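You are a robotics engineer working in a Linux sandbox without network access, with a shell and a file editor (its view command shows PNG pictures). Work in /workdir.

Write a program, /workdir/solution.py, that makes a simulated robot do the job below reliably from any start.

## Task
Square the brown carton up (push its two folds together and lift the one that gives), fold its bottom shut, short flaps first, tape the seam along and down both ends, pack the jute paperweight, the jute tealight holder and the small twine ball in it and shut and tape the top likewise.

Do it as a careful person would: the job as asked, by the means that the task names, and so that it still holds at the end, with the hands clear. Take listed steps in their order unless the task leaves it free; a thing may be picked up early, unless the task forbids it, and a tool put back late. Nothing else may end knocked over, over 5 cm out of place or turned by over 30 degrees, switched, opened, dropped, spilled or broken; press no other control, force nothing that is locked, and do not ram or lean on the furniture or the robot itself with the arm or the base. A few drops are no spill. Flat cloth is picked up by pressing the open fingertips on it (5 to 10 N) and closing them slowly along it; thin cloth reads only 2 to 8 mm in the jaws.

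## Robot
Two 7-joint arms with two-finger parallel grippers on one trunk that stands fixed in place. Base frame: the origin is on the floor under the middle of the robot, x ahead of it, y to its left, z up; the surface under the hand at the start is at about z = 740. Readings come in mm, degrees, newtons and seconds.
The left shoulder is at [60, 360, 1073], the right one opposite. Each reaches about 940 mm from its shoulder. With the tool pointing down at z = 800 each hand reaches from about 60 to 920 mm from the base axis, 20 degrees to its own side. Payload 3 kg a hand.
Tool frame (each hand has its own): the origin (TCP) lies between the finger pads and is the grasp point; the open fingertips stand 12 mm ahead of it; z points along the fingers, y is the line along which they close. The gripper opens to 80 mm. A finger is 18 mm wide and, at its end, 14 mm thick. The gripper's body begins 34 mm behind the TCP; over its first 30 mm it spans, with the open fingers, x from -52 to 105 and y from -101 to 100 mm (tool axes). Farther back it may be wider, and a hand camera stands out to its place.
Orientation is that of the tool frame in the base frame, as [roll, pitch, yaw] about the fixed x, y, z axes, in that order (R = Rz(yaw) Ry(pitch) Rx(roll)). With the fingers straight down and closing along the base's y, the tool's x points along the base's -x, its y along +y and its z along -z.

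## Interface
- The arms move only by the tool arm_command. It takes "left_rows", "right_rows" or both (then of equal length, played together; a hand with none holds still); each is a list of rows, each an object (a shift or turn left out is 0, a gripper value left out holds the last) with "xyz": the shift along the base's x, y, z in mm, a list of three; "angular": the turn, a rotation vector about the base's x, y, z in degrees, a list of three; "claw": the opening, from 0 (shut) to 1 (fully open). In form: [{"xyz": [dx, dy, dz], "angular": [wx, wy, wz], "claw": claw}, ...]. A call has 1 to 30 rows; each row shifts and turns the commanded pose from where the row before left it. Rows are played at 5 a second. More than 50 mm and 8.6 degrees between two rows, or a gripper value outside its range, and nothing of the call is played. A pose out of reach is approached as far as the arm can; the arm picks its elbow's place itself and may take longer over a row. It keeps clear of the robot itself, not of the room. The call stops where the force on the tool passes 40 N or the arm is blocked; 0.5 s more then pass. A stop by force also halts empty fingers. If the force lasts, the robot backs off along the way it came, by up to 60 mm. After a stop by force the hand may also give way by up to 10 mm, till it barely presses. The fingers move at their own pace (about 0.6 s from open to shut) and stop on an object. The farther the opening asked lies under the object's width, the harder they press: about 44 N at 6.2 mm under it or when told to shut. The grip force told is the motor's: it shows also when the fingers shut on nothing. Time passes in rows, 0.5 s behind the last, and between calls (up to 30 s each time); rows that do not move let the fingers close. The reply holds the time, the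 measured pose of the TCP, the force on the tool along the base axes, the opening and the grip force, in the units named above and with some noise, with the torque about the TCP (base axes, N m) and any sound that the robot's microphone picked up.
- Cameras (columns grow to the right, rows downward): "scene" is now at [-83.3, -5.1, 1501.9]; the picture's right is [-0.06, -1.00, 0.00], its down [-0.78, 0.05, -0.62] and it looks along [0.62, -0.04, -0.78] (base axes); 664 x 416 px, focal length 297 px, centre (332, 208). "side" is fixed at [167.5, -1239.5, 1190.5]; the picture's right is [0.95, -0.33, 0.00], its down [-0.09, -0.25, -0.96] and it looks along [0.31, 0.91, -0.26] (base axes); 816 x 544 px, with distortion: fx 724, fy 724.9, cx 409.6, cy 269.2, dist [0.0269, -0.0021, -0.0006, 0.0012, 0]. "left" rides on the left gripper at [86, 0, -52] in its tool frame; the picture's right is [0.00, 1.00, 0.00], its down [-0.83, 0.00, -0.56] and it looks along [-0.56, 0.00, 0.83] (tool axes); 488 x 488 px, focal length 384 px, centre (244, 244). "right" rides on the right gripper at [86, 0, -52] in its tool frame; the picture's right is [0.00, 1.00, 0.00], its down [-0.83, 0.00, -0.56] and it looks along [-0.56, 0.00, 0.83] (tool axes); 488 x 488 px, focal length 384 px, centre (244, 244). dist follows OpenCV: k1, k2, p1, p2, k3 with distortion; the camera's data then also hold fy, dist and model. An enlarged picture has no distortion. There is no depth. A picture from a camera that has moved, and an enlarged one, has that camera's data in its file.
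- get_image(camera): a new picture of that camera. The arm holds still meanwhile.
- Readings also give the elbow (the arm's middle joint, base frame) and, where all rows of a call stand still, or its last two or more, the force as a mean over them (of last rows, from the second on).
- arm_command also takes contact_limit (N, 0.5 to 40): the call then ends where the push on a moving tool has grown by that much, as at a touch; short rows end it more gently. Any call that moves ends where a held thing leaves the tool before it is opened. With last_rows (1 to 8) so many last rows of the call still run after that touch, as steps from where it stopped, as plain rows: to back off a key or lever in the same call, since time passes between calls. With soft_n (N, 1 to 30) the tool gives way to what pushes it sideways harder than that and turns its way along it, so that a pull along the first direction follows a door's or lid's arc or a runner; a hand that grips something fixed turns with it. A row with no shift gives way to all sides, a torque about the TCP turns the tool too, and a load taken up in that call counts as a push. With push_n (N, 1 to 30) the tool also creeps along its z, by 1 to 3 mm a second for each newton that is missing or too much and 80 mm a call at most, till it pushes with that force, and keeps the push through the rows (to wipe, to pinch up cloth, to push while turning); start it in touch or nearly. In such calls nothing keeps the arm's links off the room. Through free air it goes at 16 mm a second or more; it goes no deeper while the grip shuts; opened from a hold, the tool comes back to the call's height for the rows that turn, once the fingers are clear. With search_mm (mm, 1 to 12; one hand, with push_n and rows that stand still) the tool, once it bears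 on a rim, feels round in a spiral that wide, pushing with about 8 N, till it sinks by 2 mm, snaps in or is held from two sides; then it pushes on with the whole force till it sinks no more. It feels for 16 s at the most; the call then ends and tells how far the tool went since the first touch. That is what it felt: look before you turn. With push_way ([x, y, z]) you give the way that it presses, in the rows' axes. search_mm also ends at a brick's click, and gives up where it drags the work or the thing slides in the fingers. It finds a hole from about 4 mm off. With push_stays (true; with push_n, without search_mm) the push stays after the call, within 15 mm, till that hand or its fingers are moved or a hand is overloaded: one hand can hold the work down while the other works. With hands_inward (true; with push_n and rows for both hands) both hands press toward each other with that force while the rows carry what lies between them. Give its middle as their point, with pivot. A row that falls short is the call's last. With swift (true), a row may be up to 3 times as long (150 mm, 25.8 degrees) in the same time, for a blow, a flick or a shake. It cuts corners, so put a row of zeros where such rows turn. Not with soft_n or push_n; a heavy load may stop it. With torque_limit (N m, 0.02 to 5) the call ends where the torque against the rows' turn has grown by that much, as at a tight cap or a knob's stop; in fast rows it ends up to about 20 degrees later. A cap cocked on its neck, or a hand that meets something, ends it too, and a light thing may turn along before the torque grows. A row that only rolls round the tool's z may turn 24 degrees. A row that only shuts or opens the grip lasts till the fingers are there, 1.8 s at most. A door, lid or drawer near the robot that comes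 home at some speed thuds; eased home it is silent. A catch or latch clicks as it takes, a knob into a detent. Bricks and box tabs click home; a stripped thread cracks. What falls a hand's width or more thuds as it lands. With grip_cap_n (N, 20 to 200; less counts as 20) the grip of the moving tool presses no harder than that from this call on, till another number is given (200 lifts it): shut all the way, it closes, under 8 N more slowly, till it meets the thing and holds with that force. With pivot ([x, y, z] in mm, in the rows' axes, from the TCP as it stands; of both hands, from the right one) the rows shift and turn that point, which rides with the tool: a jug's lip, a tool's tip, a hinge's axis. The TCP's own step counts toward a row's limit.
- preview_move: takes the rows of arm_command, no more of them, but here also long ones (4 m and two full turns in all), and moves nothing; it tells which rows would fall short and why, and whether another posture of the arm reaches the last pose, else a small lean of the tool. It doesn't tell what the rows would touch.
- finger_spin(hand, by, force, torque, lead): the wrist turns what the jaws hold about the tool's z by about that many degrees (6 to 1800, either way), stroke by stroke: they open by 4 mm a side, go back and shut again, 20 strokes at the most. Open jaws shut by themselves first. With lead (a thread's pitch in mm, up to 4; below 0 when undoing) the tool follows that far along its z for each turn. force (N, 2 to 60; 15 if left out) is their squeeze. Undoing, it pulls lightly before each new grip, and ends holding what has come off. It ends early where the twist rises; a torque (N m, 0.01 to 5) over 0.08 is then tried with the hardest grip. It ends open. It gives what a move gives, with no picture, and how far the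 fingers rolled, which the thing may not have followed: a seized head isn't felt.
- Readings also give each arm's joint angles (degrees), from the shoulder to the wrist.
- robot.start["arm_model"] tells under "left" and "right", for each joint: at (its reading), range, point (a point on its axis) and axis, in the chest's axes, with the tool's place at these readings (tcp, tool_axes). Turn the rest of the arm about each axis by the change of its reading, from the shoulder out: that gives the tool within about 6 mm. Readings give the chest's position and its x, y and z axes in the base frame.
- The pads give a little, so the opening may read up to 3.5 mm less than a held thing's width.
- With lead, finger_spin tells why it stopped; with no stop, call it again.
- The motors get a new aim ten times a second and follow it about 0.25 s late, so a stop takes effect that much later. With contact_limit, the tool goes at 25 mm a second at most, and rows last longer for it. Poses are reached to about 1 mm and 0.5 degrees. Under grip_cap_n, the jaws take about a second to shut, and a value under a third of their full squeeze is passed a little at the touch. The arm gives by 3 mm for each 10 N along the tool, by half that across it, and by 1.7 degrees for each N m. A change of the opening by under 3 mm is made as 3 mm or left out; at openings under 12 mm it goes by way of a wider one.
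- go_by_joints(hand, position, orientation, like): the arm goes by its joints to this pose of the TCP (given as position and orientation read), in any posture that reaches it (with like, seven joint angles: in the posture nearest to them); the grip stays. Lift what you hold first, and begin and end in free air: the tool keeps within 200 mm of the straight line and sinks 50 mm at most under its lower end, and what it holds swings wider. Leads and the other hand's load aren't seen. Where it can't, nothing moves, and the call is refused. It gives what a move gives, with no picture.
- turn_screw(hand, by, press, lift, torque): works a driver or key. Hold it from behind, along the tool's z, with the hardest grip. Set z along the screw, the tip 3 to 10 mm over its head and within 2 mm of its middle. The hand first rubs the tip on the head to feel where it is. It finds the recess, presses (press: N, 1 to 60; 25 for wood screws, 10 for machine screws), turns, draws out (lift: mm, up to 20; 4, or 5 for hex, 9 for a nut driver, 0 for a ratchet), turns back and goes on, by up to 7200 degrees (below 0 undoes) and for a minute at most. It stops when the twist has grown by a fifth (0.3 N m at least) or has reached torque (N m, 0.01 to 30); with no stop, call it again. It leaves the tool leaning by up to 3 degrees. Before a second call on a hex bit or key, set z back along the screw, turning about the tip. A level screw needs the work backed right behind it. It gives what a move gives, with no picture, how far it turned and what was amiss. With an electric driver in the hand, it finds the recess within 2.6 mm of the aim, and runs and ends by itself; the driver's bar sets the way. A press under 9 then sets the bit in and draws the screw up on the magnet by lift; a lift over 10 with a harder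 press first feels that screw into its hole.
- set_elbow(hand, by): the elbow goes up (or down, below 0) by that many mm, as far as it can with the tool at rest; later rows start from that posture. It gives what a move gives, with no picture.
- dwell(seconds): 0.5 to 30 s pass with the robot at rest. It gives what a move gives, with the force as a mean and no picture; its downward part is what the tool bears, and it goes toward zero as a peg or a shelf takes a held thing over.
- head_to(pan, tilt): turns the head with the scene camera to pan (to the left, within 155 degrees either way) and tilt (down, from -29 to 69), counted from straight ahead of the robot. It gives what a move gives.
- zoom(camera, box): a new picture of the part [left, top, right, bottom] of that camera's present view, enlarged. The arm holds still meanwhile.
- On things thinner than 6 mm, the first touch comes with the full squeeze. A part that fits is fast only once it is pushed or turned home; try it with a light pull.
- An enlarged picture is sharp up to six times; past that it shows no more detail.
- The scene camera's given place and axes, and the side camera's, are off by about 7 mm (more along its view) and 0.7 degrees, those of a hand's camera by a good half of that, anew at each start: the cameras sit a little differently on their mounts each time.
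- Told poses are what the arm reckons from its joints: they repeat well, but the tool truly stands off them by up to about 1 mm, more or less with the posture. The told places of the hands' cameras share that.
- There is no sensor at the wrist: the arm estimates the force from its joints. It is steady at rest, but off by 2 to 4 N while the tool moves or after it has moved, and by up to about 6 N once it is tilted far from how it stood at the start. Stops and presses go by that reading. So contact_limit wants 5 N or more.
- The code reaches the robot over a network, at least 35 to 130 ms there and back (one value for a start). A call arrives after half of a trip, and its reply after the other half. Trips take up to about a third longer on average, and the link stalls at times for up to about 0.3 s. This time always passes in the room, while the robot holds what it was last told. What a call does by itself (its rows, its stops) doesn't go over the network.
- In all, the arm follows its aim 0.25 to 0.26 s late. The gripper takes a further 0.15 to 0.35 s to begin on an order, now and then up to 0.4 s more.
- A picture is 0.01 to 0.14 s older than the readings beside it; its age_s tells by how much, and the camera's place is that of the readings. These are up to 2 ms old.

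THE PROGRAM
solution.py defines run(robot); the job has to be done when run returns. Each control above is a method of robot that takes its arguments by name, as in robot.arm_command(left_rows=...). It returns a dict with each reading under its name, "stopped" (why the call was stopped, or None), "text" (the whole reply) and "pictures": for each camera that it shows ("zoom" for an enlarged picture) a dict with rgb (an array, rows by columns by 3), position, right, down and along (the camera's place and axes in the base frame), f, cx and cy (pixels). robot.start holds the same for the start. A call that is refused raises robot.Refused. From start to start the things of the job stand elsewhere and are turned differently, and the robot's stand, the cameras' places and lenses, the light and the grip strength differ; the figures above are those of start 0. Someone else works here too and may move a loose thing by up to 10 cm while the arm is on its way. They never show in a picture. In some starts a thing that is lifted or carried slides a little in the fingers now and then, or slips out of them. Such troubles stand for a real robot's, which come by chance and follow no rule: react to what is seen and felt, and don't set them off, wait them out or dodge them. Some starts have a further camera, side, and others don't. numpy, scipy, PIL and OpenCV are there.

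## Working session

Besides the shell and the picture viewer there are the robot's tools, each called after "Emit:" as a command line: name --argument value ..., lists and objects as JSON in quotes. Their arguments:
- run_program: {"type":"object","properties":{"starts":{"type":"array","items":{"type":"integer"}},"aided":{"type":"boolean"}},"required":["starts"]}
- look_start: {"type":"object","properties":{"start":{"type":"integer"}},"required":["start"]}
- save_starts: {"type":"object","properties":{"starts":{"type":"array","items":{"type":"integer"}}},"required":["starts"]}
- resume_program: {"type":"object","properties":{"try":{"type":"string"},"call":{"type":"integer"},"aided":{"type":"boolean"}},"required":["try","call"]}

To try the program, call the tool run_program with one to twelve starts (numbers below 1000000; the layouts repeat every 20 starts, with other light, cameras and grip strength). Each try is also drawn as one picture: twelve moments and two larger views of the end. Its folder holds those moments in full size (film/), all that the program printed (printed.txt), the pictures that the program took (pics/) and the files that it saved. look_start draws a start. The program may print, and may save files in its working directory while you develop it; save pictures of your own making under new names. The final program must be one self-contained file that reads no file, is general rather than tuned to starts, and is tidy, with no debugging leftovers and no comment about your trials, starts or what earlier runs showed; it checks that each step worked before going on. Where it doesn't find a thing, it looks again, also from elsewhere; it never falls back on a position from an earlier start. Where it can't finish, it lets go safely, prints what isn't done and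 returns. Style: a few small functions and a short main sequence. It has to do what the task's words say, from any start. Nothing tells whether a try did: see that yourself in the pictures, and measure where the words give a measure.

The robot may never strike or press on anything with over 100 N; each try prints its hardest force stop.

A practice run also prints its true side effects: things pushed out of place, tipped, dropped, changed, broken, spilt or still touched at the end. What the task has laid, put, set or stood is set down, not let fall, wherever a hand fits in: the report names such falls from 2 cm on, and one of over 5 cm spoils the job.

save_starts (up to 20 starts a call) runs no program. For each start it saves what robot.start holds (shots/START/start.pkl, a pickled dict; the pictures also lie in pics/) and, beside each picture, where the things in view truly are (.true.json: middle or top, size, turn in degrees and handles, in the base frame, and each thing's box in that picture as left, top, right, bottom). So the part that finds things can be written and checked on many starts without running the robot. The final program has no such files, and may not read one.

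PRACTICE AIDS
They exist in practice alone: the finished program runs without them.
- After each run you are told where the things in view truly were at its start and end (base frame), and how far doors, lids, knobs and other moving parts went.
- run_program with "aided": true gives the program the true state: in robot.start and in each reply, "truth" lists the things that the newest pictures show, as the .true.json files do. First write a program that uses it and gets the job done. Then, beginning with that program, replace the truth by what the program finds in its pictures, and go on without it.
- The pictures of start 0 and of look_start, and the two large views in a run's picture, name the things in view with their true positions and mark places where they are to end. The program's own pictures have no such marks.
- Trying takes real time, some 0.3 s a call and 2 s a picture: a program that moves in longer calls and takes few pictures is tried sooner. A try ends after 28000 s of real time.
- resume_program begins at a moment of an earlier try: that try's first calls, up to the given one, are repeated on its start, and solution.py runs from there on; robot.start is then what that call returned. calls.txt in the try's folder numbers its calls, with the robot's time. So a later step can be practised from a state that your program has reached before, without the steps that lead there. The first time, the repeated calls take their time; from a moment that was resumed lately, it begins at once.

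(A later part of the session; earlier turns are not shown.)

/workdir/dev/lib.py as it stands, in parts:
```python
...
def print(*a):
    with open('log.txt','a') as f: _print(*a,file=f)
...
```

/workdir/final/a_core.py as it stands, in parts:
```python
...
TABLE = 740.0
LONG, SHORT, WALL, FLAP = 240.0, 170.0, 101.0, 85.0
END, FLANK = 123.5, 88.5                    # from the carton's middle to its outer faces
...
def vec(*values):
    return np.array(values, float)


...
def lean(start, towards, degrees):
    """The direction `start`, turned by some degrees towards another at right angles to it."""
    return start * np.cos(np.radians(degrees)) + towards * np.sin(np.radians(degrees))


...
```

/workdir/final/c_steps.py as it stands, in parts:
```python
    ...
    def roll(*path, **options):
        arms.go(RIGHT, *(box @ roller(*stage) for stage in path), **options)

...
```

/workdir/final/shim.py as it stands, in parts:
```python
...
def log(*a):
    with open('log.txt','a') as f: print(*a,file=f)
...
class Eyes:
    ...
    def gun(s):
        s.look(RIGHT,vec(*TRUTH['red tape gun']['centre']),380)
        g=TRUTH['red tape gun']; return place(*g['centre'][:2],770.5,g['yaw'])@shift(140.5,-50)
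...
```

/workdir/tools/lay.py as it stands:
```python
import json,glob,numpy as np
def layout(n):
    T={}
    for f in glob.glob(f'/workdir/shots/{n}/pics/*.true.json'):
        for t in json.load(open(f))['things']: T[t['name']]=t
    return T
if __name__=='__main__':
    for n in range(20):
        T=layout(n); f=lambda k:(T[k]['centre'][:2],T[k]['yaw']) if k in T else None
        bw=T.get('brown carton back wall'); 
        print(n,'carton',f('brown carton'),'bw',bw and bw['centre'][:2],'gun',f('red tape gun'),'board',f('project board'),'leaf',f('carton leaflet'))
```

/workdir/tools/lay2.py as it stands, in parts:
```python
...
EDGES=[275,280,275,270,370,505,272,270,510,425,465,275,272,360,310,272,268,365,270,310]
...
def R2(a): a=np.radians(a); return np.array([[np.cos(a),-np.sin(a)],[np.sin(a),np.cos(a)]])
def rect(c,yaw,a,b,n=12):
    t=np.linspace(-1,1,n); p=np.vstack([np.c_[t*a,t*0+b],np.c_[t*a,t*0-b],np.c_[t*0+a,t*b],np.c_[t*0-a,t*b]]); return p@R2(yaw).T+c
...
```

View /workdir/view/a.png

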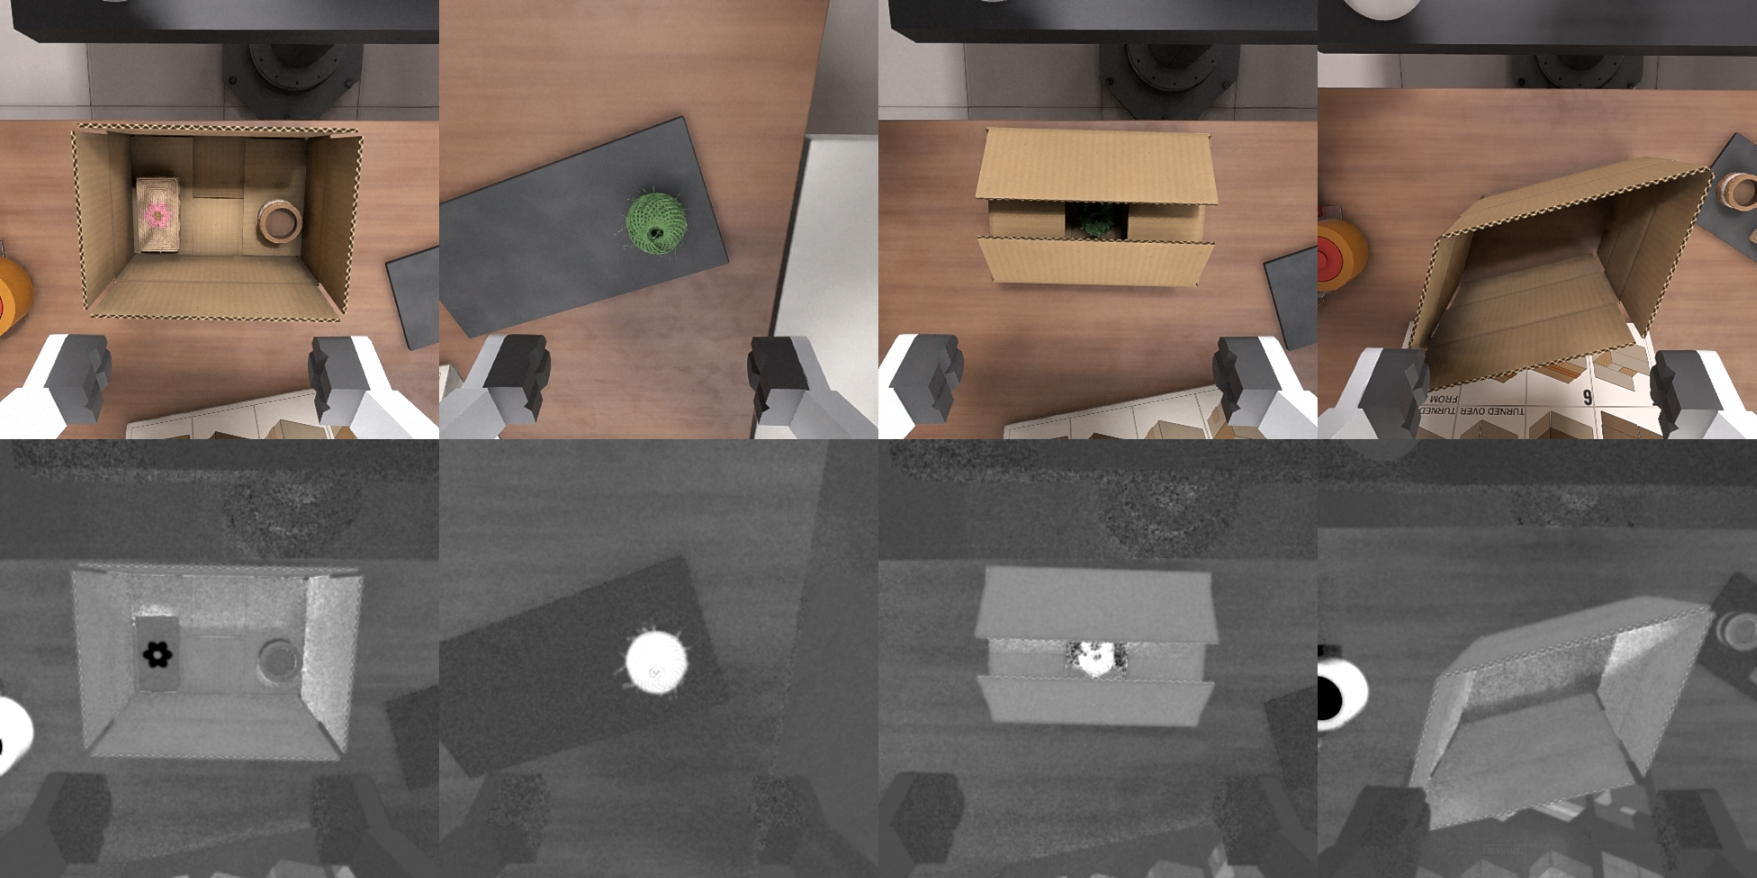

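```bash
cd /workdir && cat > final/b_fit.py <<'EOF'


# ---------------------------------------------------------------- outlines in pictures

# What makes a thing stand out from its ground, as weights on log red, green and blue.
CARD, RED, GREEN, BROWN = vec(-3, 9, -6), vec(3, -3, 0), vec(-2, 3, -1), vec(4, 0, -4)


def prism(corners, bottom, top):
    return np.array([(x, y, z) for z in (bottom, top) for x, y in corners], float)


def block(length, width, bottom, top, x=0, y=0):
    return prism([(x + a * length / 2, y + b * width / 2) for a in (-1, 1) for b in (-1, 1)], bottom, top)


def drum(radius, bottom, top, x=0, y=0):
    return prism([(x, y) + radius * lean(X, Y, angle)[:2] for angle in range(0, 360, 20)], bottom, top)


class Shape:
    """Convex parts whose corners lie at `fixed` plus an arm that turns from `start` to `towards`."""

    def __init__(self, tint, *fixed, start=0, towards=0):
        self.tint, self.fixed, self.start, self.towards = tint, np.vstack(fixed), start, towards
        self.parts = np.split(np.arange(len(self.fixed)), np.cumsum([len(part) for part in fixed])[:-1])

    def corners(self, states):
        """The corners in the base frame for each state (x, y, z, yaw, angle of the arms)."""
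        local = self.fixed + lean(self.start, self.towards, states[:, 4, None, None])
        return local @ Rotation.from_euler("z", states[:, 3:4], degrees=True).inv().as_matrix() + states[:, None, :3]


class View:
    """A picture, with its camera put right by `offset` along the camera's own axes."""

    def __init__(self, picture, offset=(0, 0, 0)):
        self.axes = vec(picture["right"], picture["down"], picture["along"])
        self.eye = picture["position"] + vec(*offset) @ self.axes
        self.focal, self.centre = picture["f"], vec(picture["cx"], picture["cy"]) - 0.5
        self.rgb = np.float32(picture["rgb"])

    def project(self, points):
        local = (points - self.eye) @ self.axes.T
        return local[..., :2] / np.maximum(local[..., 2:], 1) * self.focal + self.centre

    def tinted(self, tint, blur):
        return cv2.GaussianBlur(np.log(self.rgb + 6) @ np.float32(tint), (0, 0), blur)

    @staticmethod
    def sample(image, pixels):
        return cv2.remap(image, np.float32(pixels), None, cv2.INTER_LINEAR, borderValue=np.nan)

    def contrast(self, shape, states, reach):
        """For each state, how well its outline parts the shape's tint from the ground, from -1 to 1."""
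        pixels = self.project(shape.corners(states))
        hulls = [part[cv2.convexHull(np.float32(pixels[0, part]), returnPoints=False)[:, 0]] for part in shape.parts]
        starts, ends = np.concatenate(hulls), np.concatenate([np.roll(hull, -1) for hull in hulls])
        lengths = np.linalg.norm(pixels[0, ends] - pixels[0, starts], axis=1)
        spots = np.interp(np.arange(0.5, 120) / 120 * lengths.sum(), np.r_[0, lengths.cumsum()], range(len(starts) + 1))
        edge = spots.astype(int)
        runs = pixels[:, ends[edge]] - pixels[:, starts[edge]]
        points = pixels[:, starts[edge]] + runs * (spots - edge)[:, None]
        inward = runs[..., ::-1] * (-reach, reach) / (np.linalg.norm(runs, axis=2, keepdims=True) + 1e-6)
        image = self.tinted(shape.tint, reach / 2)
        steps = self.sample(image, points + inward) - self.sample(image, points - inward)
        return np.nan_to_num(np.tanh(steps)).mean(axis=1)

    def fit(self, shape, guess, spread):
        """The state within `spread` of the guess whose outline fits best, and how well it does."""
        random, best, spread = np.random.default_rng(0), vec(*guess), vec(*spread)
        scale = self.focal / np.linalg.norm(best[:3] - self.eye)
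        widest = 0.2 * np.ptp(shape.fixed[shape.parts[0]], axis=0)[:2].max()
        for count in [12000, 3000] + [600] * 12:
            states = np.vstack([best, best + random.uniform(-1, 1, (count, 5)) * spread])
            scores = self.contrast(shape, states, max(2.0, scale * min(spread[0] / 5, widest, 20)))
            best = states[scores.argmax()]
            spread = np.minimum(spread, np.maximum(spread * 0.45, spread[0] * 0.45 * vec(1, 1, 1.5, 0.6, 1)))
        return best, scores.max()


def tube(bottom, top):
    """The carton on the table with its mouth up; its arms are the short walls."""
    across = np.tile([-FLANK, FLANK], 4)[:, None]
    return Shape(CARD, block(2 * END, 0, bottom, top), start=across * X, towards=across * Y)


def lying_tube():
    """The carton on a long wall, flat or opened; its arms are the short walls."""
    walls = np.repeat([0, SHORT + 2], 4)[:, None]
    return Shape(CARD, block(2 * END - 3, WALL + 2 * FLAP, 0, 7), start=walls * X, towards=walls * Z)


def folded(rim):
    """The standing carton with its flaps folded in; its arms are the long flaps."""
    tips = block(LONG, 2 * FLANK, 0, 0)[:4]
    still = np.zeros((8, 3))
    return Shape(CARD, np.vstack([block(2 * END, 2 * FLANK, TABLE - rim, 1), tips]),
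                 start=np.vstack([still, [FLAP * Z] * 4]), towards=np.vstack([still, -tips * Y * FLAP / FLANK]))


LYING = lying_tube()
GUN = Shape(RED, block(130, 22, -15, 15, -233, 33), drum(36, 27, 27, -105.3, 60))
BOARD = Shape(-BROWN, block(150, 300, 0, 9))
TABLE_TOP = Shape(BROWN, block(600, 500, 0, 0, 300))
EOF
cat > tools/vt.py <<'EOF'
import sys,json,pickle,time,glob
sys.path.insert(0,'/workdir')
exec(open('/workdir/final/a_core.py').read()+open('/workdir/final/b_fit.py').read())
np.set_printoptions(precision=1,suppress=True,linewidth=200)
def load(f):
    c=json.load(open(f[:-4]+'.json')); c['rgb']=cv2.imread(f)[:,:,::-1]; return c
def draw(v,shape,st,im=None,k=1,col=(0,255,0)):
    if im is None: im=cv2.resize(np.uint8(v.rgb[:,:,::-1]),None,fx=k,fy=k,interpolation=cv2.INTER_CUBIC)
    px=(v.project(shape.corners(st[None]))[0]+.5)*k-.5
    for p in shape.parts: cv2.polylines(im,[np.int32(cv2.convexHull(np.float32(px[p]))*16)],True,col,1,cv2.LINE_AA,4)
    return im
def grid(ims,cols,k=1):
    ims=list(ims)+[ims[0]*0]*(-len(ims)%cols)
    return cv2.resize(np.vstack([np.hstack(ims[i:i+cols]) for i in range(0,len(ims),cols)]),None,fx=k,fy=k,interpolation=cv2.INTER_AREA)
EOF
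cat > /tmp/t1.py <<'EOF'
exec(open('/workdir/tools/vt.py').read())
d='/workdir/runs/046_start1/pics/'
cases=[('009_right',LYING,(420,-90,740,-90,2),(60,60,6,20,0)),('030_right',LYING,(420,-45,740,-90,2),(60,60,6,20,0)),('061_right',LYING,(421,-157,740,-90,73),(60,60,6,20,30)),
('078_right',tube(-187,84),(440,-125,927,-75,57.6),(60,60,6,20,30)),('091_left',tube(-187,84),(379,-129.3,927,-90,89.8),(60,60,6,20,10)),('129_left',folded(927),(379,-130.8,927,-90,53),(60,60,6,20,30)),
('139_right',GUN,(590.5,-529,770.5,0,0),(60,60,6,20,0)),('030_right',TABLE_TOP,(280,-130,740,0,0),(60,0,0,3,0))]
ims=[]; rng=np.random.default_rng(1)
for f,sh,tr,sp in cases:
    v=View(load(d+f+'.png'))
    for k in range(3):
        g=vec(*tr)+rng.uniform(-.8,.8,5)*sp; t=time.time(); st,sc=v.fit(sh,g,sp); print(f,st-tr,'%.2f %.2fs'%(sc,time.time()-t))
    ims.append(draw(v,sh,st))
cv2.imwrite('/workdir/view/a.png',grid(ims,4,.9))
EOF
python3 /tmp/t1.py
```

```text
009_right [ 4.   4.9  3.1 -0.4  0. ] 0.48 0.32s
009_right [ 4.   5.   3.  -0.4  0. ] 0.48 0.23s
009_right [ 4.   4.9  3.1 -0.4  0. ] 0.48 0.22s
030_right [ 4.1  4.6  3.5 -0.3  0. ] 0.47 0.23s
030_right [ 4.1  4.7  3.4 -0.3  0. ] 0.47 0.22s
030_right [ 4.1  4.6  3.4 -0.3  0. ] 0.47 0.23s
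061_right [ 2.6  4.9  3.1 -0.3  0.3] 0.48 0.24s
061_right [ 2.6  5.   3.1 -0.3  0.3] 0.48 0.22s
061_right [ 2.7  4.9  3.5 -0.3  0.4] 0.48 0.23s
078_right [13.8  0.3 -2.  -3.8  2.9] 0.38 0.28s
078_right [10.   1.4  2.  -1.9  1.3] 0.39 0.24s
078_right [ 5.1  2.6  5.2 -0.7  0.1] 0.41 0.23s
091_left [3.8 0.4 5.1 0.  0.1] 0.57 0.24s
091_left [3.9 0.4 5.1 0.  0.1] 0.57 0.22s
091_left [ 3.8  0.4  5.1 -0.   0.2] 0.57 0.23s
129_left [ 3.5 -0.9  6.2 -0.6  5.4] 0.41 0.23s
129_left [ 3.1  0.9  8.2 -0.6 14.5] 0.40 0.23s
129_left [ 3.5 -0.8  6.1 -0.6  5.7] 0.41 0.23s
139_right [ 8.4 -0.2  0.8 -0.4  0. ] 0.74 0.32s
139_right [8.6 2.5 0.7 0.2 0. ] 0.74 0.26s
139_right [8.7 2.6 0.4 0.2 0. ] 0.74 0.26s
030_right [-52.5   0.    0.   -0.1   0. ] 0.21 0.22s
030_right [-52.5   0.    0.   -0.1   0. ] 0.21 0.23s
030_right [-52.6   0.    0.   -0.1   0. ] 0.21 0.22s
```

```bash
cd /workdir && python3 - <<'EOF'
s=open('final/b_fit.py').read()
a=s.index('        random, best, spread'); b=s.index('def tube')
s=s[:a]+'''        random, guess, spread = np.random.default_rng(0), vec(*guess), vec(*spread)
        size = np.ptp(shape.fixed, axis=0)[:2].max()
        reach = min(spread[0] / 5, size / 6, 20) * self.focal / np.linalg.norm(guess[:3] - self.eye)
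        states = guess + np.vstack([0 * spread, random.uniform(-1, 1, (12000, 5)) * spread])
        for turn in range(20):
            scores = self.contrast(shape, states, max(2.0, reach * 0.75 ** turn))
            best = states[np.argsort(-scores)[:40]]
            base, plus, minus = best[random.integers(40, size=(3, 600))]
            states = np.vstack([best, np.clip(base + 0.8 * (plus - minus), guess - spread, guess + spread)])
        return best[0], scores.max()


'''+s[b:]
open('final/b_fit.py','w').write(s)
EOF
sed -i 's/,(280,-130,740,0,0)/,(228,-130,740,0,0)/' /tmp/t1.py; python3 /tmp/t1.py
```

```text
009_right [ 4.   4.8  2.6 -0.4  0. ] 0.48 0.32s
009_right [ 4.   5.   3.1 -0.4  0. ] 0.48 0.25s
009_right [ 4.   5.   3.1 -0.4  0. ] 0.48 0.24s
030_right [ 4.1  4.7  3.5 -0.3  0. ] 0.47 0.25s
030_right [ 4.1  4.7  3.4 -0.3  0. ] 0.47 0.25s
030_right [ 4.1  4.7  3.4 -0.3  0. ] 0.47 0.24s
061_right [ 2.6  5.   3.2 -0.3  0.4] 0.48 0.25s
061_right [ 2.6  5.   3.1 -0.3  0.3] 0.48 0.26s
061_right [  3.2 -14.1   4.1  -0.1   8. ] 0.36 0.33s
078_right [ 5.   2.6  5.2 -0.7  0.1] 0.41 0.26s
078_right [10.1  1.4  2.  -1.9  1.3] 0.39 0.26s
078_right [ 5.1  2.6  5.3 -0.7  0.1] 0.41 0.25s
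091_left [3.8 0.4 5.2 0.  0.1] 0.57 0.26s
091_left [3.8 0.4 5.2 0.  0.1] 0.57 0.27s
091_left [3.8 0.4 5.1 0.  0.1] 0.57 0.26s
129_left [ 3.6 -0.1  6.6 -0.6 32.8] 0.42 0.27s
129_left [ 3.4 -0.9  6.5 -0.6  6. ] 0.41 0.33s
129_left [ 3.9 -0.4  2.8 -0.6  2.1] 0.41 0.27s
139_right [ 3.3 -0.2  5.  -0.4  0. ] 0.73 0.29s
139_right [ 2.5 -0.3  7.3 -0.5  0. ] 0.75 0.29s
139_right [ 1.6 -0.6  9.5 -0.6  0. ] 0.76 0.29s
030_right [-0.6  0.   0.   0.1  0. ] 0.21 0.25s
030_right [-0.5  0.   0.  -0.   0. ] 0.21 0.25s
030_right [-0.6  0.   0.  -0.1  0. ] 0.21 0.25s
```

View /workdir/view/a.png

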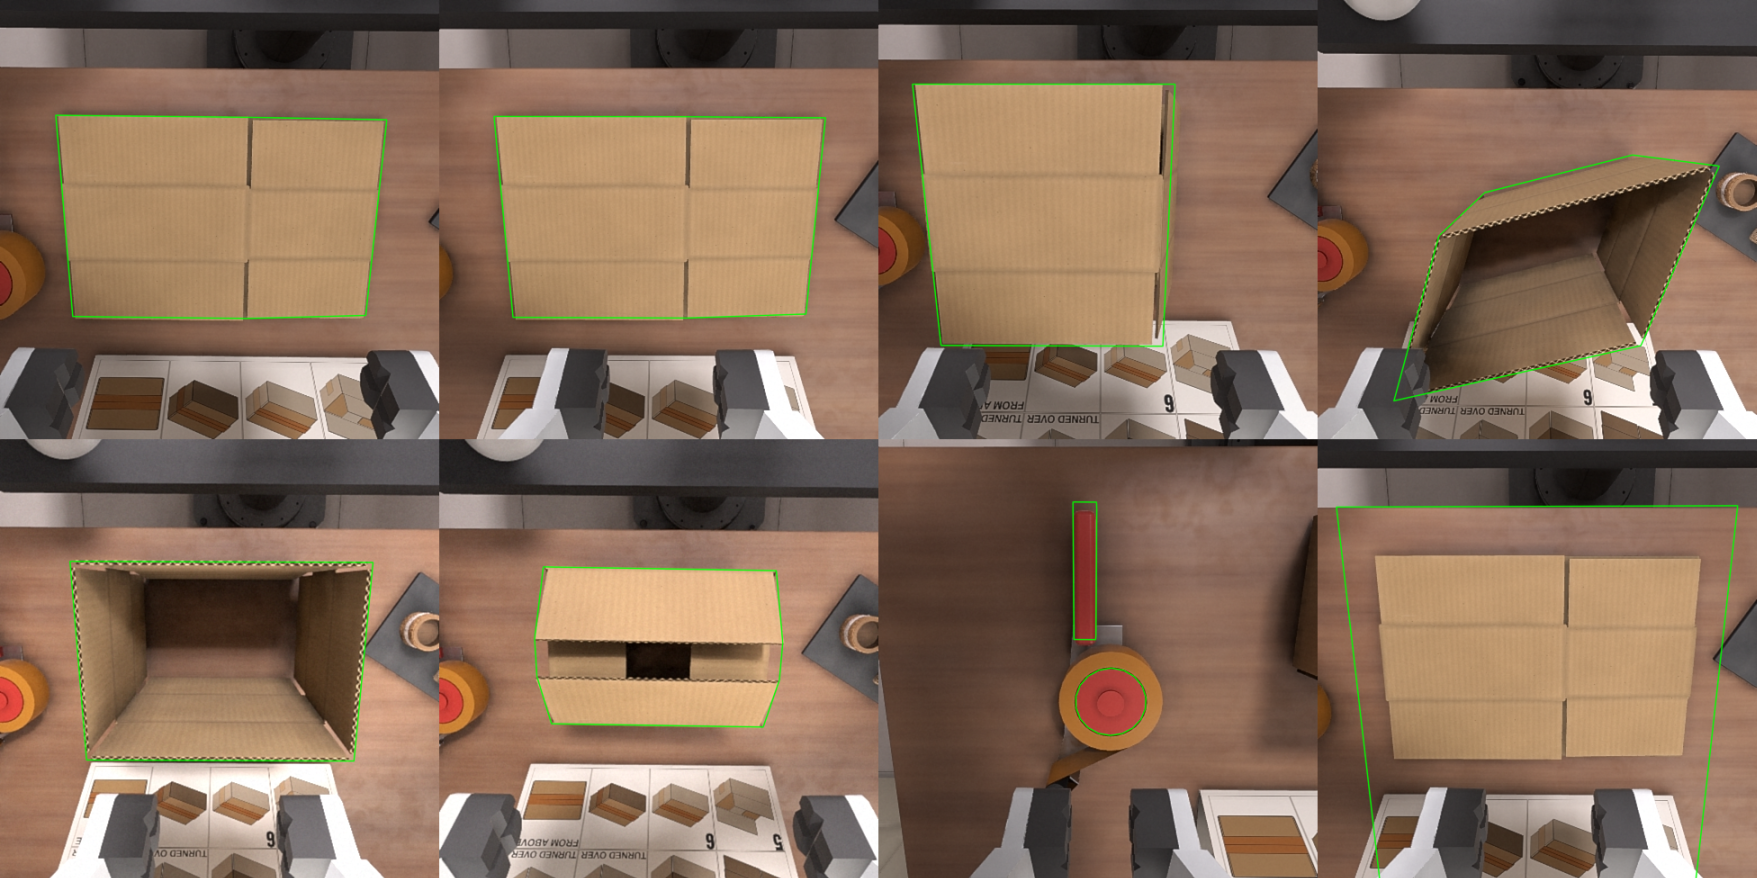

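```bash
cd /workdir && sed -i 's/np.repeat(\[0, SHORT + 2\], 4)/np.repeat([0, SHORT + 1], 4)/; s/block(2 \* END - 3, WALL + 2 \* FLAP, 0, 7)/block(LONG + 1, WALL + 2 * FLAP, 0, 7)/; s/block(130, 22, -15, 15, -233, 33), drum(36, 27, 27, -105.3, 60)/block(128, 22, -14, 14, -232, 33), drum(37, 27, 27, -105.3, 60)/' final/b_fit.py && cat > /tmp/t2.py <<'EOF'
exec(open('/workdir/tools/vt.py').read())
src=open('/workdir/tools/lay2.py').read().split("def scene")[0]; exec(src)
ims=[]
for n in range(20):
    v=View(load(f'/workdir/shots/{n}/pics/000_scene.png')); T=layout(n)
    t=T['brown carton back wall']; V=-np.array(t['axis'][:2]); V/=np.linalg.norm(V); yaw=np.degrees(np.arctan2(-V[0],V[1])); O=np.array(t['centre'][:2])+R2(yaw)@[-170,0]
    b=T['project board']
    f,s1=v.fit(LYING,(560,-120,740,-90,2),(280,280,0,45,0))
    g,s2=v.fit(GUN,(700,-600,770.5,0,0),(280,280,0,45,0))
    d,s3=v.fit(BOARD,(580,230,740,0,0),(280,280,0,90,0))
    e,s4=v.fit(TABLE_TOP,(f[0]-180,f[1],740,0,0),(160,0,0,0,0))
    print(n,'flat',f[:2]-O,'%.0f %.2f'%(f[3]-yaw,s1),'gun',g[[0,1,3]].round(),'%.2f'%s2,'board',d[:2]-b['centre'][:2],'%.0f %.2f'%((d[3]-b['yaw']+90)%180-90,s3),'edge %.0f (%d) %.2f'%(e[0],EDGES[n],s4))
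    im=draw(v,LYING,f); draw(v,GUN,g,im); draw(v,BOARD,d,im); ims.append(im[110:330,170:600])
cv2.imwrite('/workdir/view/a.png',grid(ims,4,1))
EOF
python3 /tmp/t2.py
```

```text
0 flat [12.6 -5.2] -0 0.52 gun [ 636. -626.   -0.] 0.90 board [13.  -0.3] 1 0.74 edge 267 (275) 0.23
1 flat [ 4.9 -2.5] -1 0.53 gun [ 589. -531.   -1.] 0.88 board [11.7 -4.2] -1 0.77 edge 165 (280) 0.24
2 flat [ 8.2 -4.2] -0 0.52 gun [ 621. -475.   -6.] 0.89 board [ 5.1 -6.2] 1 0.78 edge 162 (275) 0.04
3 flat [12.5 -7.2] -1 0.51 gun [ 658. -691.    0.] 0.94 board [16.1  2. ] 0 0.70 edge 255 (270) 0.19
4 flat [ 9.3 -0.6] 1 0.55 gun [ 757. -627.    1.] 0.93 board [10.5  2.9] 1 0.56 edge 347 (370) 0.27
5 flat [-7.1  4.9] -2 0.39 gun [ 894. -665.   -1.] 0.91 board [ 0.5 -0.2] -1 0.58 edge 487 (505) 0.27
6 flat [ 4.2 -6.7] -1 0.48 gun [ 667. -601.   12.] 0.93 board [ 4.1 -5.2] 0 0.79 edge 243 (272) 0.30
7 flat [ -1.8 -12.2] -1 0.53 gun [ 636. -587.   -1.] 0.90 board [  1.3 -13.6] -0 0.70 edge 244 (270) 0.14
8 flat [-0.2  1.4] -0 0.52 gun [ 861. -582.   18.] 0.93 board [11.8 -1.1] 0 0.53 edge 498 (510) 0.32
9 flat [ 9.2 -1.5] -2 0.38 gun [ 788. -556.    6.] 0.93 board [7.3 2.2] 1 0.77 edge 362 (425) 0.12
10 flat [-5.7 12.9] 0 0.46 gun [ 830. -625.   -9.] 0.88 board [-5.4 12.3] 1 0.65 edge 450 (465) 0.32
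11 flat [-8.3  6.5] -1 0.48 gun [ 594. -579.  -23.] 0.84 board [-3.5  2.7] -1 0.71 edge 243 (275) 0.18
12 flat [-3.5 12.3] -1 0.49 gun [ 582. -557.   -0.] 0.86 board [0.8 3.4] 0 0.74 edge 162 (272) 0.19
13 flat [ -9.1 -23.8] -2 0.51 gun [ 707. -725.  -14.] 0.89 board [ -5.8 -29.7] -1 0.56 edge 338 (360) 0.31
14 flat [-4.3 -5.3] -1 0.48 gun [ 688. -535.    0.] 0.87 board [-3.4  0.3] -0 0.68 edge 284 (310) 0.13
15 flat [ 8.4 16.2] -0 0.51 gun [ 598. -562.   -0.] 0.89 board [ 9.2 20. ] 1 0.74 edge 214 (272) 0.23
16 flat [5.3 4.1] -2 0.49 gun [ 587. -651.   -8.] 0.92 board [13.6  6.5] -1 0.74 edge 259 (268) 0.23
17 flat [22.3 -7.3] 0 0.37 gun [ 720. -637.   -2.] 0.92 board [14.8 -4.6] 0 0.68 edge 354 (365) 0.26
18 flat [-8.4  8.2] -1 0.55 gun [ 612. -530.   17.] 0.92 board [-3.9  8.5] -0 0.76 edge 239 (270) 0.18
19 flat [ 3.2 -1.3] -0 0.55 gun [ 693. -594.    4.] 0.91 board [4.7 1.1] 0 0.71 edge 298 (310) 0.05
```

```bash
cd /workdir && cat > /tmp/t3.py <<'EOF'
exec(open('/workdir/tools/vt.py').read())
for n in range(20):
    s=pickle.load(open(f'/workdir/shots/{n}/start.pkl','rb')); o=[]
    for h in HANDS:
        R=Rotation.from_euler('xyz',s[h+'_orientation'],degrees=True).as_matrix(); p=s['pictures'][h]
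        o.append('%s %.0f f%.0f %s'%(R.T@(np.array(p['position'])-s[h+'_position']),np.degrees(np.arcsin(-(R.T@p['along'])[0])),p['f'],p['rgb'].shape[:2]))
    p=s['pictures']['scene']; print(n,*o,'scene',np.array(p['position']).astype(int),'f%.0f'%p['f'],s['head pan, tilt'],np.array(s['chest position']).round())
EOF
python3 /tmp/t3.py | sed 's/  */ /g'
```

```text
0 [ 86.4 0.1 -50.8] 34 f384 (488, 488) [ 86.7 0.4 -52.4] 34 f384 (488, 488) scene [ -83 -5 1501] f297 [-3.6, 51.4] [ 0. -0. 1073.]
1 [ 86.4 0.3 -51.1] 34 f384 (488, 488) [ 86. 0.2 -52. ] 34 f384 (488, 488) scene [ -88 1 1495] f259 [1.1, 56.0] [ 0. 0. 1073.]
2 [ 86.4 -0.2 -50.6] 34 f384 (488, 488) [ 86.1 -0. -52.3] 34 f384 (488, 488) scene [ -88 3 1495] f310 [2.7, 55.8] [ -0. 0. 1073.]
3 [ 86.4 0.2 -50.5] 34 f384 (488, 488) [ 86.6 -0.5 -52.4] 34 f384 (488, 488) scene [ -85 -13 1500] f326 [-9.9, 52.4] [ -0. 0. 1073.]
4 [ 86.4 0.4 -50.3] 34 f384 (488, 488) [ 86.3 0.4 -52.4] 34 f384 (488, 488) scene [ -78 -7 1509] f309 [-4.7, 46.0] [ -0. -0. 1073.]
5 [ 86.6 -0. -50.6] 34 f384 (488, 488) [ 86.6 -0.4 -52.1] 34 f384 (488, 488) scene [ -78 -10 1510] f267 [-7.1, 45.6] [ -0. -0. 1073.]
6 [ 86.5 -0.1 -51. ] 34 f384 (488, 488) [ 86.7 -0.3 -52.3] 34 f384 (488, 488) scene [ -88 -4 1495] f254 [-3.5, 56.1] [ -0. -0. 1073.]
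7 [ 86.8 0.1 -50.6] 34 f384 (488, 488) [ 87.1 0.1 -52.2] 34 f384 (488, 488) scene [ -82 2 1503] f270 [1.7, 50.3] [ 0. 0. 1073.]
8 [ 86.5 -0. -50.9] 34 f384 (488, 488) [ 86.2 0.4 -51.9] 34 f384 (488, 488) scene [ -76 -8 1512] f251 [-5.4, 44.1] [ 0. -0. 1073.]
9 [ 86.4 0.1 -50.8] 34 f384 (488, 488) [ 86.2 0.3 -52. ] 34 f384 (488, 488) scene [ -78 -3 1508] f292 [-2.6, 46.8] [ 0. -0. 1073.]
10 [ 86.7 -0.1 -50.8] 34 f384 (488, 488) [ 86.9 -0.3 -52.3] 34 f384 (488, 488) scene [ -76 -3 1512] f345 [-2.5, 44.1] [ -0. 0. 1073.]
11 [ 86.3 -0.2 -50.3] 34 f384 (488, 488) [ 84.8 -0.5 -50.2] 34 f384 (488, 488) scene [ -85 9 1499] f274 [6.9, 53.3] [ 0. 0. 1073.]
12 [ 86.2 0.1 -50.8] 34 f384 (488, 488) [ 86.4 -0.3 -52.4] 34 f384 (488, 488) scene [ -82 -3 1502] f315 [-2.5, 50.7] [ 0. -0. 1073.]
13 [ 86.3 0.1 -50.7] 34 f384 (488, 488) [ 86. 0.4 -52.1] 34 f384 (488, 488) scene [ -79 -4 1507] f290 [-3.1, 47.5] [ -0. 0. 1073.]
14 [ 86.9 -0.1 -50.4] 34 f384 (488, 488) [ 86.9 -0. -52.3] 34 f384 (488, 488) scene [ -80 9 1505] f341 [6.2, 48.8] [ 0. 0. 1073.]
15 [ 86.5 -0. -50.7] 34 f384 (488, 488) [ 83.1 0.2 -47. ] 34 f384 (488, 488) scene [ -89 -14 1495] f250 [-10.8, 55.8] [ 0. -0. 1073.]
16 [ 86.4 0.1 -51. ] 34 f384 (488, 488) [ 85.9 -0. -52. ] 34 f384 (488, 488) scene [ -86 -11 1498] f266 [-8.2, 53.5] [ -0. -0. 1073.]
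17 [ 86.4 -0. -50.9] 34 f384 (488, 488) [ 86.2 -0.1 -51.8] 34 f384 (488, 488) scene [ -83 -14 1503] f316 [-10.3, 50.2] [ 0. 0. 1073.]
18 [ 86.5 0.1 -50.8] 34 f384 (488, 488) [ 86.1 0.1 -52.2] 34 f384 (488, 488) scene [ -83 -4 1501] f276 [-3.4, 51.3] [ 0. 0. 1073.]
19 [ 86.5 0.1 -50.6] 34 f384 (488, 488) [ 86.4 0.2 -52.1] 34 f384 (488, 488) scene [ -77 2 1510] f342 [1.6, 45.8] [ -0. -0. 1073.]
```

```bash
cd /workdir && cat > /tmp/t4.py <<'EOF'
exec(open('/workdir/tools/vt.py').read())
src=open('/workdir/tools/lay2.py').read().split("def scene")[0]; exec(src)
out={}
for n in range(20):
    v=View(load(f'/workdir/shots/{n}/pics/000_scene.png')); T=layout(n)
    t=T['brown carton back wall']; V=-np.array(t['axis'][:2]); V/=np.linalg.norm(V); yaw=np.degrees(np.arctan2(-V[0],V[1])); O=np.array(t['centre'][:2])+R2(yaw)@[-170,0]
    b=T['project board']
    f,s1=v.fit(LYING,(560,-120,740,-90,2),(280,280,0,45,0)); g,s2=v.fit(GUN,(700,-600,770.5,0,0),(280,280,0,45,0))
    go=g[:2]-(f[:2]-O); gy=g[3]-(f[3]-yaw)
    a=np.linspace(0,6.283,36); gun=np.vstack([np.c_[-105.3+53*np.cos(a),60+53*np.sin(a)],np.c_[np.linspace(-298,-168,8),np.full(8,44)],[[12,0],[-11,26]]])@R2(gy).T+go
    B0=rect(np.array(b['centre'][:2]),b['yaw'],75,150,61); o=[]; C=O+R2(yaw)@[85,0]
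    foot=T['carton leaflet']['centre'][0]-96
    for dx in (-90,-60,-30,0,30):
        x=C[0]+dx; B=B0[abs(B0[:,0]-x)<55]; G=gun[abs(gun[:,0]-x)<105]
        o.append('%4d'%((B[:,1].min() if len(B) else 400)-(G[:,1].max() if len(G) else -800)))
    print('%2d e%d foot%d C%s %4d'%(n,EDGES[n],foot,C.astype(int),yaw),*o,'all %d..%d'%(gun[:,1].max(),B0[:,1].min()))
    out[n]=dict(O=O.tolist(),yaw=yaw,gun=[*go,gy],board=[*b['centre'][:2],b['yaw']],foot=foot,things={k:[*T[k]['centre'][:2],T[k]['yaw']] for k in T if k.startswith(('jute','small'))})
json.dump(out,open('/workdir/tools/layouts.json','w'))
EOF
python3 /tmp/t4.py
```

```text
Traceback (most recent call last):
  File "/tmp/t4.py", line 12, in <module>
    foot=T['carton leaflet']['centre'][0]-96
         ~^^^^^^^^^^^^^^^^^^
KeyError: 'carton leaflet'
```

```bash
cd /workdir && sed -i "s/foot=T\['carton leaflet'\]\['centre'\]\[0\]-96/foot=FOOT[n]/" /tmp/t4.py && python3 /tmp/t4.py
```

```text
 0 e275 foot690 C[ 557 -234]  -83  522  522  522  532  543 all -507..15
 1 e280 foot620 C[ 420 -175]  -90  567  523  517  517  517 all -415..102
 2 e275 foot590 C[ 388 -127] -103  592  562  526  484  478 all -347..130
 3 e270 foot680 C[ 470 -325]  -90  712  593  522  500  500 all -572..-72
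 4 e370 foot770 C[ 570 -275]  -90  983  923  719  674  632 all -514..-14
 5 e505 foot880 C[ 638 -294]  -88  791  717  642  552  512 all -557..-54
 6 e272 foot680 C[ 439 -274]  -66  568  560  486  468  468 all -506..-37
 7 e270 foot665 C[ 470 -225]  -90  545  519  515  515  518 all -462..52
 8 e510 foot930 C[ 701 -291]  -61  618  566  525  480  451 all -505..-53
 9 e425 foot790 C[ 573 -254]  -71  646  602  569  569  572 all -457..108
10 e465 foot840 C[ 704 -304]  -71  518  509  514  518  523 all -508..1
11 e275 foot660 C[ 440 -206] -107  628  593  554  519  506 all -435..68
12 e272 foot615 C[ 420 -225]  -90  888  537  531  530  529 all -457..64
13 e360 foot770 C[ 529 -266]  -84  690  662  616  582  567 all -567..0
14 e310 foot720 C[ 520 -175]  -90  650  607  596  587  580 all -419..135
15 e272 foot630 C[ 420 -225]  -90  563  528  524  527  530 all -464..60
16 e268 foot680 C[ 425 -236]  -78  956  934  931  620  574 all -531..5
17 e365 foot800 C[ 490 -285]  -85  972  663  533  520  520 all -511..8
18 e270 foot680 C[ 505 -236]  -88  481  481  486  496  506 all -461..20
19 e310 foot730 C[ 554 -163]  -94  666  588  588  588  588 all -487..100
```

```bash
cd /workdir && cat tools/off.py; cat tools/caps.py | head -40
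```

```text
import pickle,sys
exec(open('/workdir/dev/lib.py').read()); exec(open('/workdir/dev/kin.py').read())
print=_print
S0=pickle.load(open('/workdir/shots/0/start.pkl','rb'))
ARM={h:Arm(S0,h) for h in ('left','right')}
def report(h,p,R,tag='',n=14,top=3):
    a=ARM[h]; sols=a.best(np.asarray(p,float),R,n)
    print(tag,h,np.asarray(p),'z',R[:,2],'x',R[:,0])
    for q in sols[:top]:
        _,_,P,_=a.fk(q); print('    m=%.0f'%a.margin(q).min(),np.round(q).astype(int),'elbow',np.round(P[3]).astype(int),'wrist',np.round(P[5]).astype(int))
def track(h,path,q,null=1.0):
    a=ARM[h]; ms=[]; qs=[]
    for p,R in path:
        q,e=a.ik(p,R,q,iters=15,null=null); ms.append(a.margin(q).min() if e<2 else -e); qs.append(q)
    return np.array(ms),np.array(qs)
exec(open('/workdir/tools/off.py').read()); exec(open('/workdir/dev/ops.py').read())
def caps(h,q):
    p,R,P,W=ARM[h].fk(np.array(q,float)); T=lambda *v:p+R@A(*v)
    return [('upper',P[1],P[3],68),('fore',P[3],P[5],62),('wrist',P[5],T(0,0,-215),58),('flange',T(0,0,-240),T(0,0,-125),50),
            ('body',T(0,-70,-70),T(0,70,-70),38),('cam',T(30,0,-75),T(95,0,-60),20),('fing',T(0,-45,-10),T(0,45,-10),20)]
def segd(a,b,c,d):
    u=b-a; v=d-c; w=a-c; A_=u@u; B=u@v; C_=v@v; D=u@w; E=v@w; den=A_*C_-B*B
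    s=np.clip((B*E-C_*D)/den,0,1) if den>1e-6 else 0.; t=np.clip((B*s+E)/max(C_,1e-9),0,1); s=np.clip((B*t-D)/max(A_,1e-9),0,1)
    return np.linalg.norm(w+u*s-v*t)
def clear(c1,c2):
    return min((segd(a,b,c,d)-r-s,n,m) for n,a,b,r in c1 for m,c,d,s in c2)
def guncaps(pose,G):
    Rg=pose[1]@G[1].T; O=pose[0]-Rg@G[0]; T=lambda *v:O+Rg@A(*v)
    return [('roller',T(0,0,-14),T(0,0,14),16),('roll',T(-105,60,0),T(-105,61,0),56),('plate',T(-15,10,0),T(-168,25,0),26),('handle',T(-168,33,0),T(-285,33,0),20)]
```

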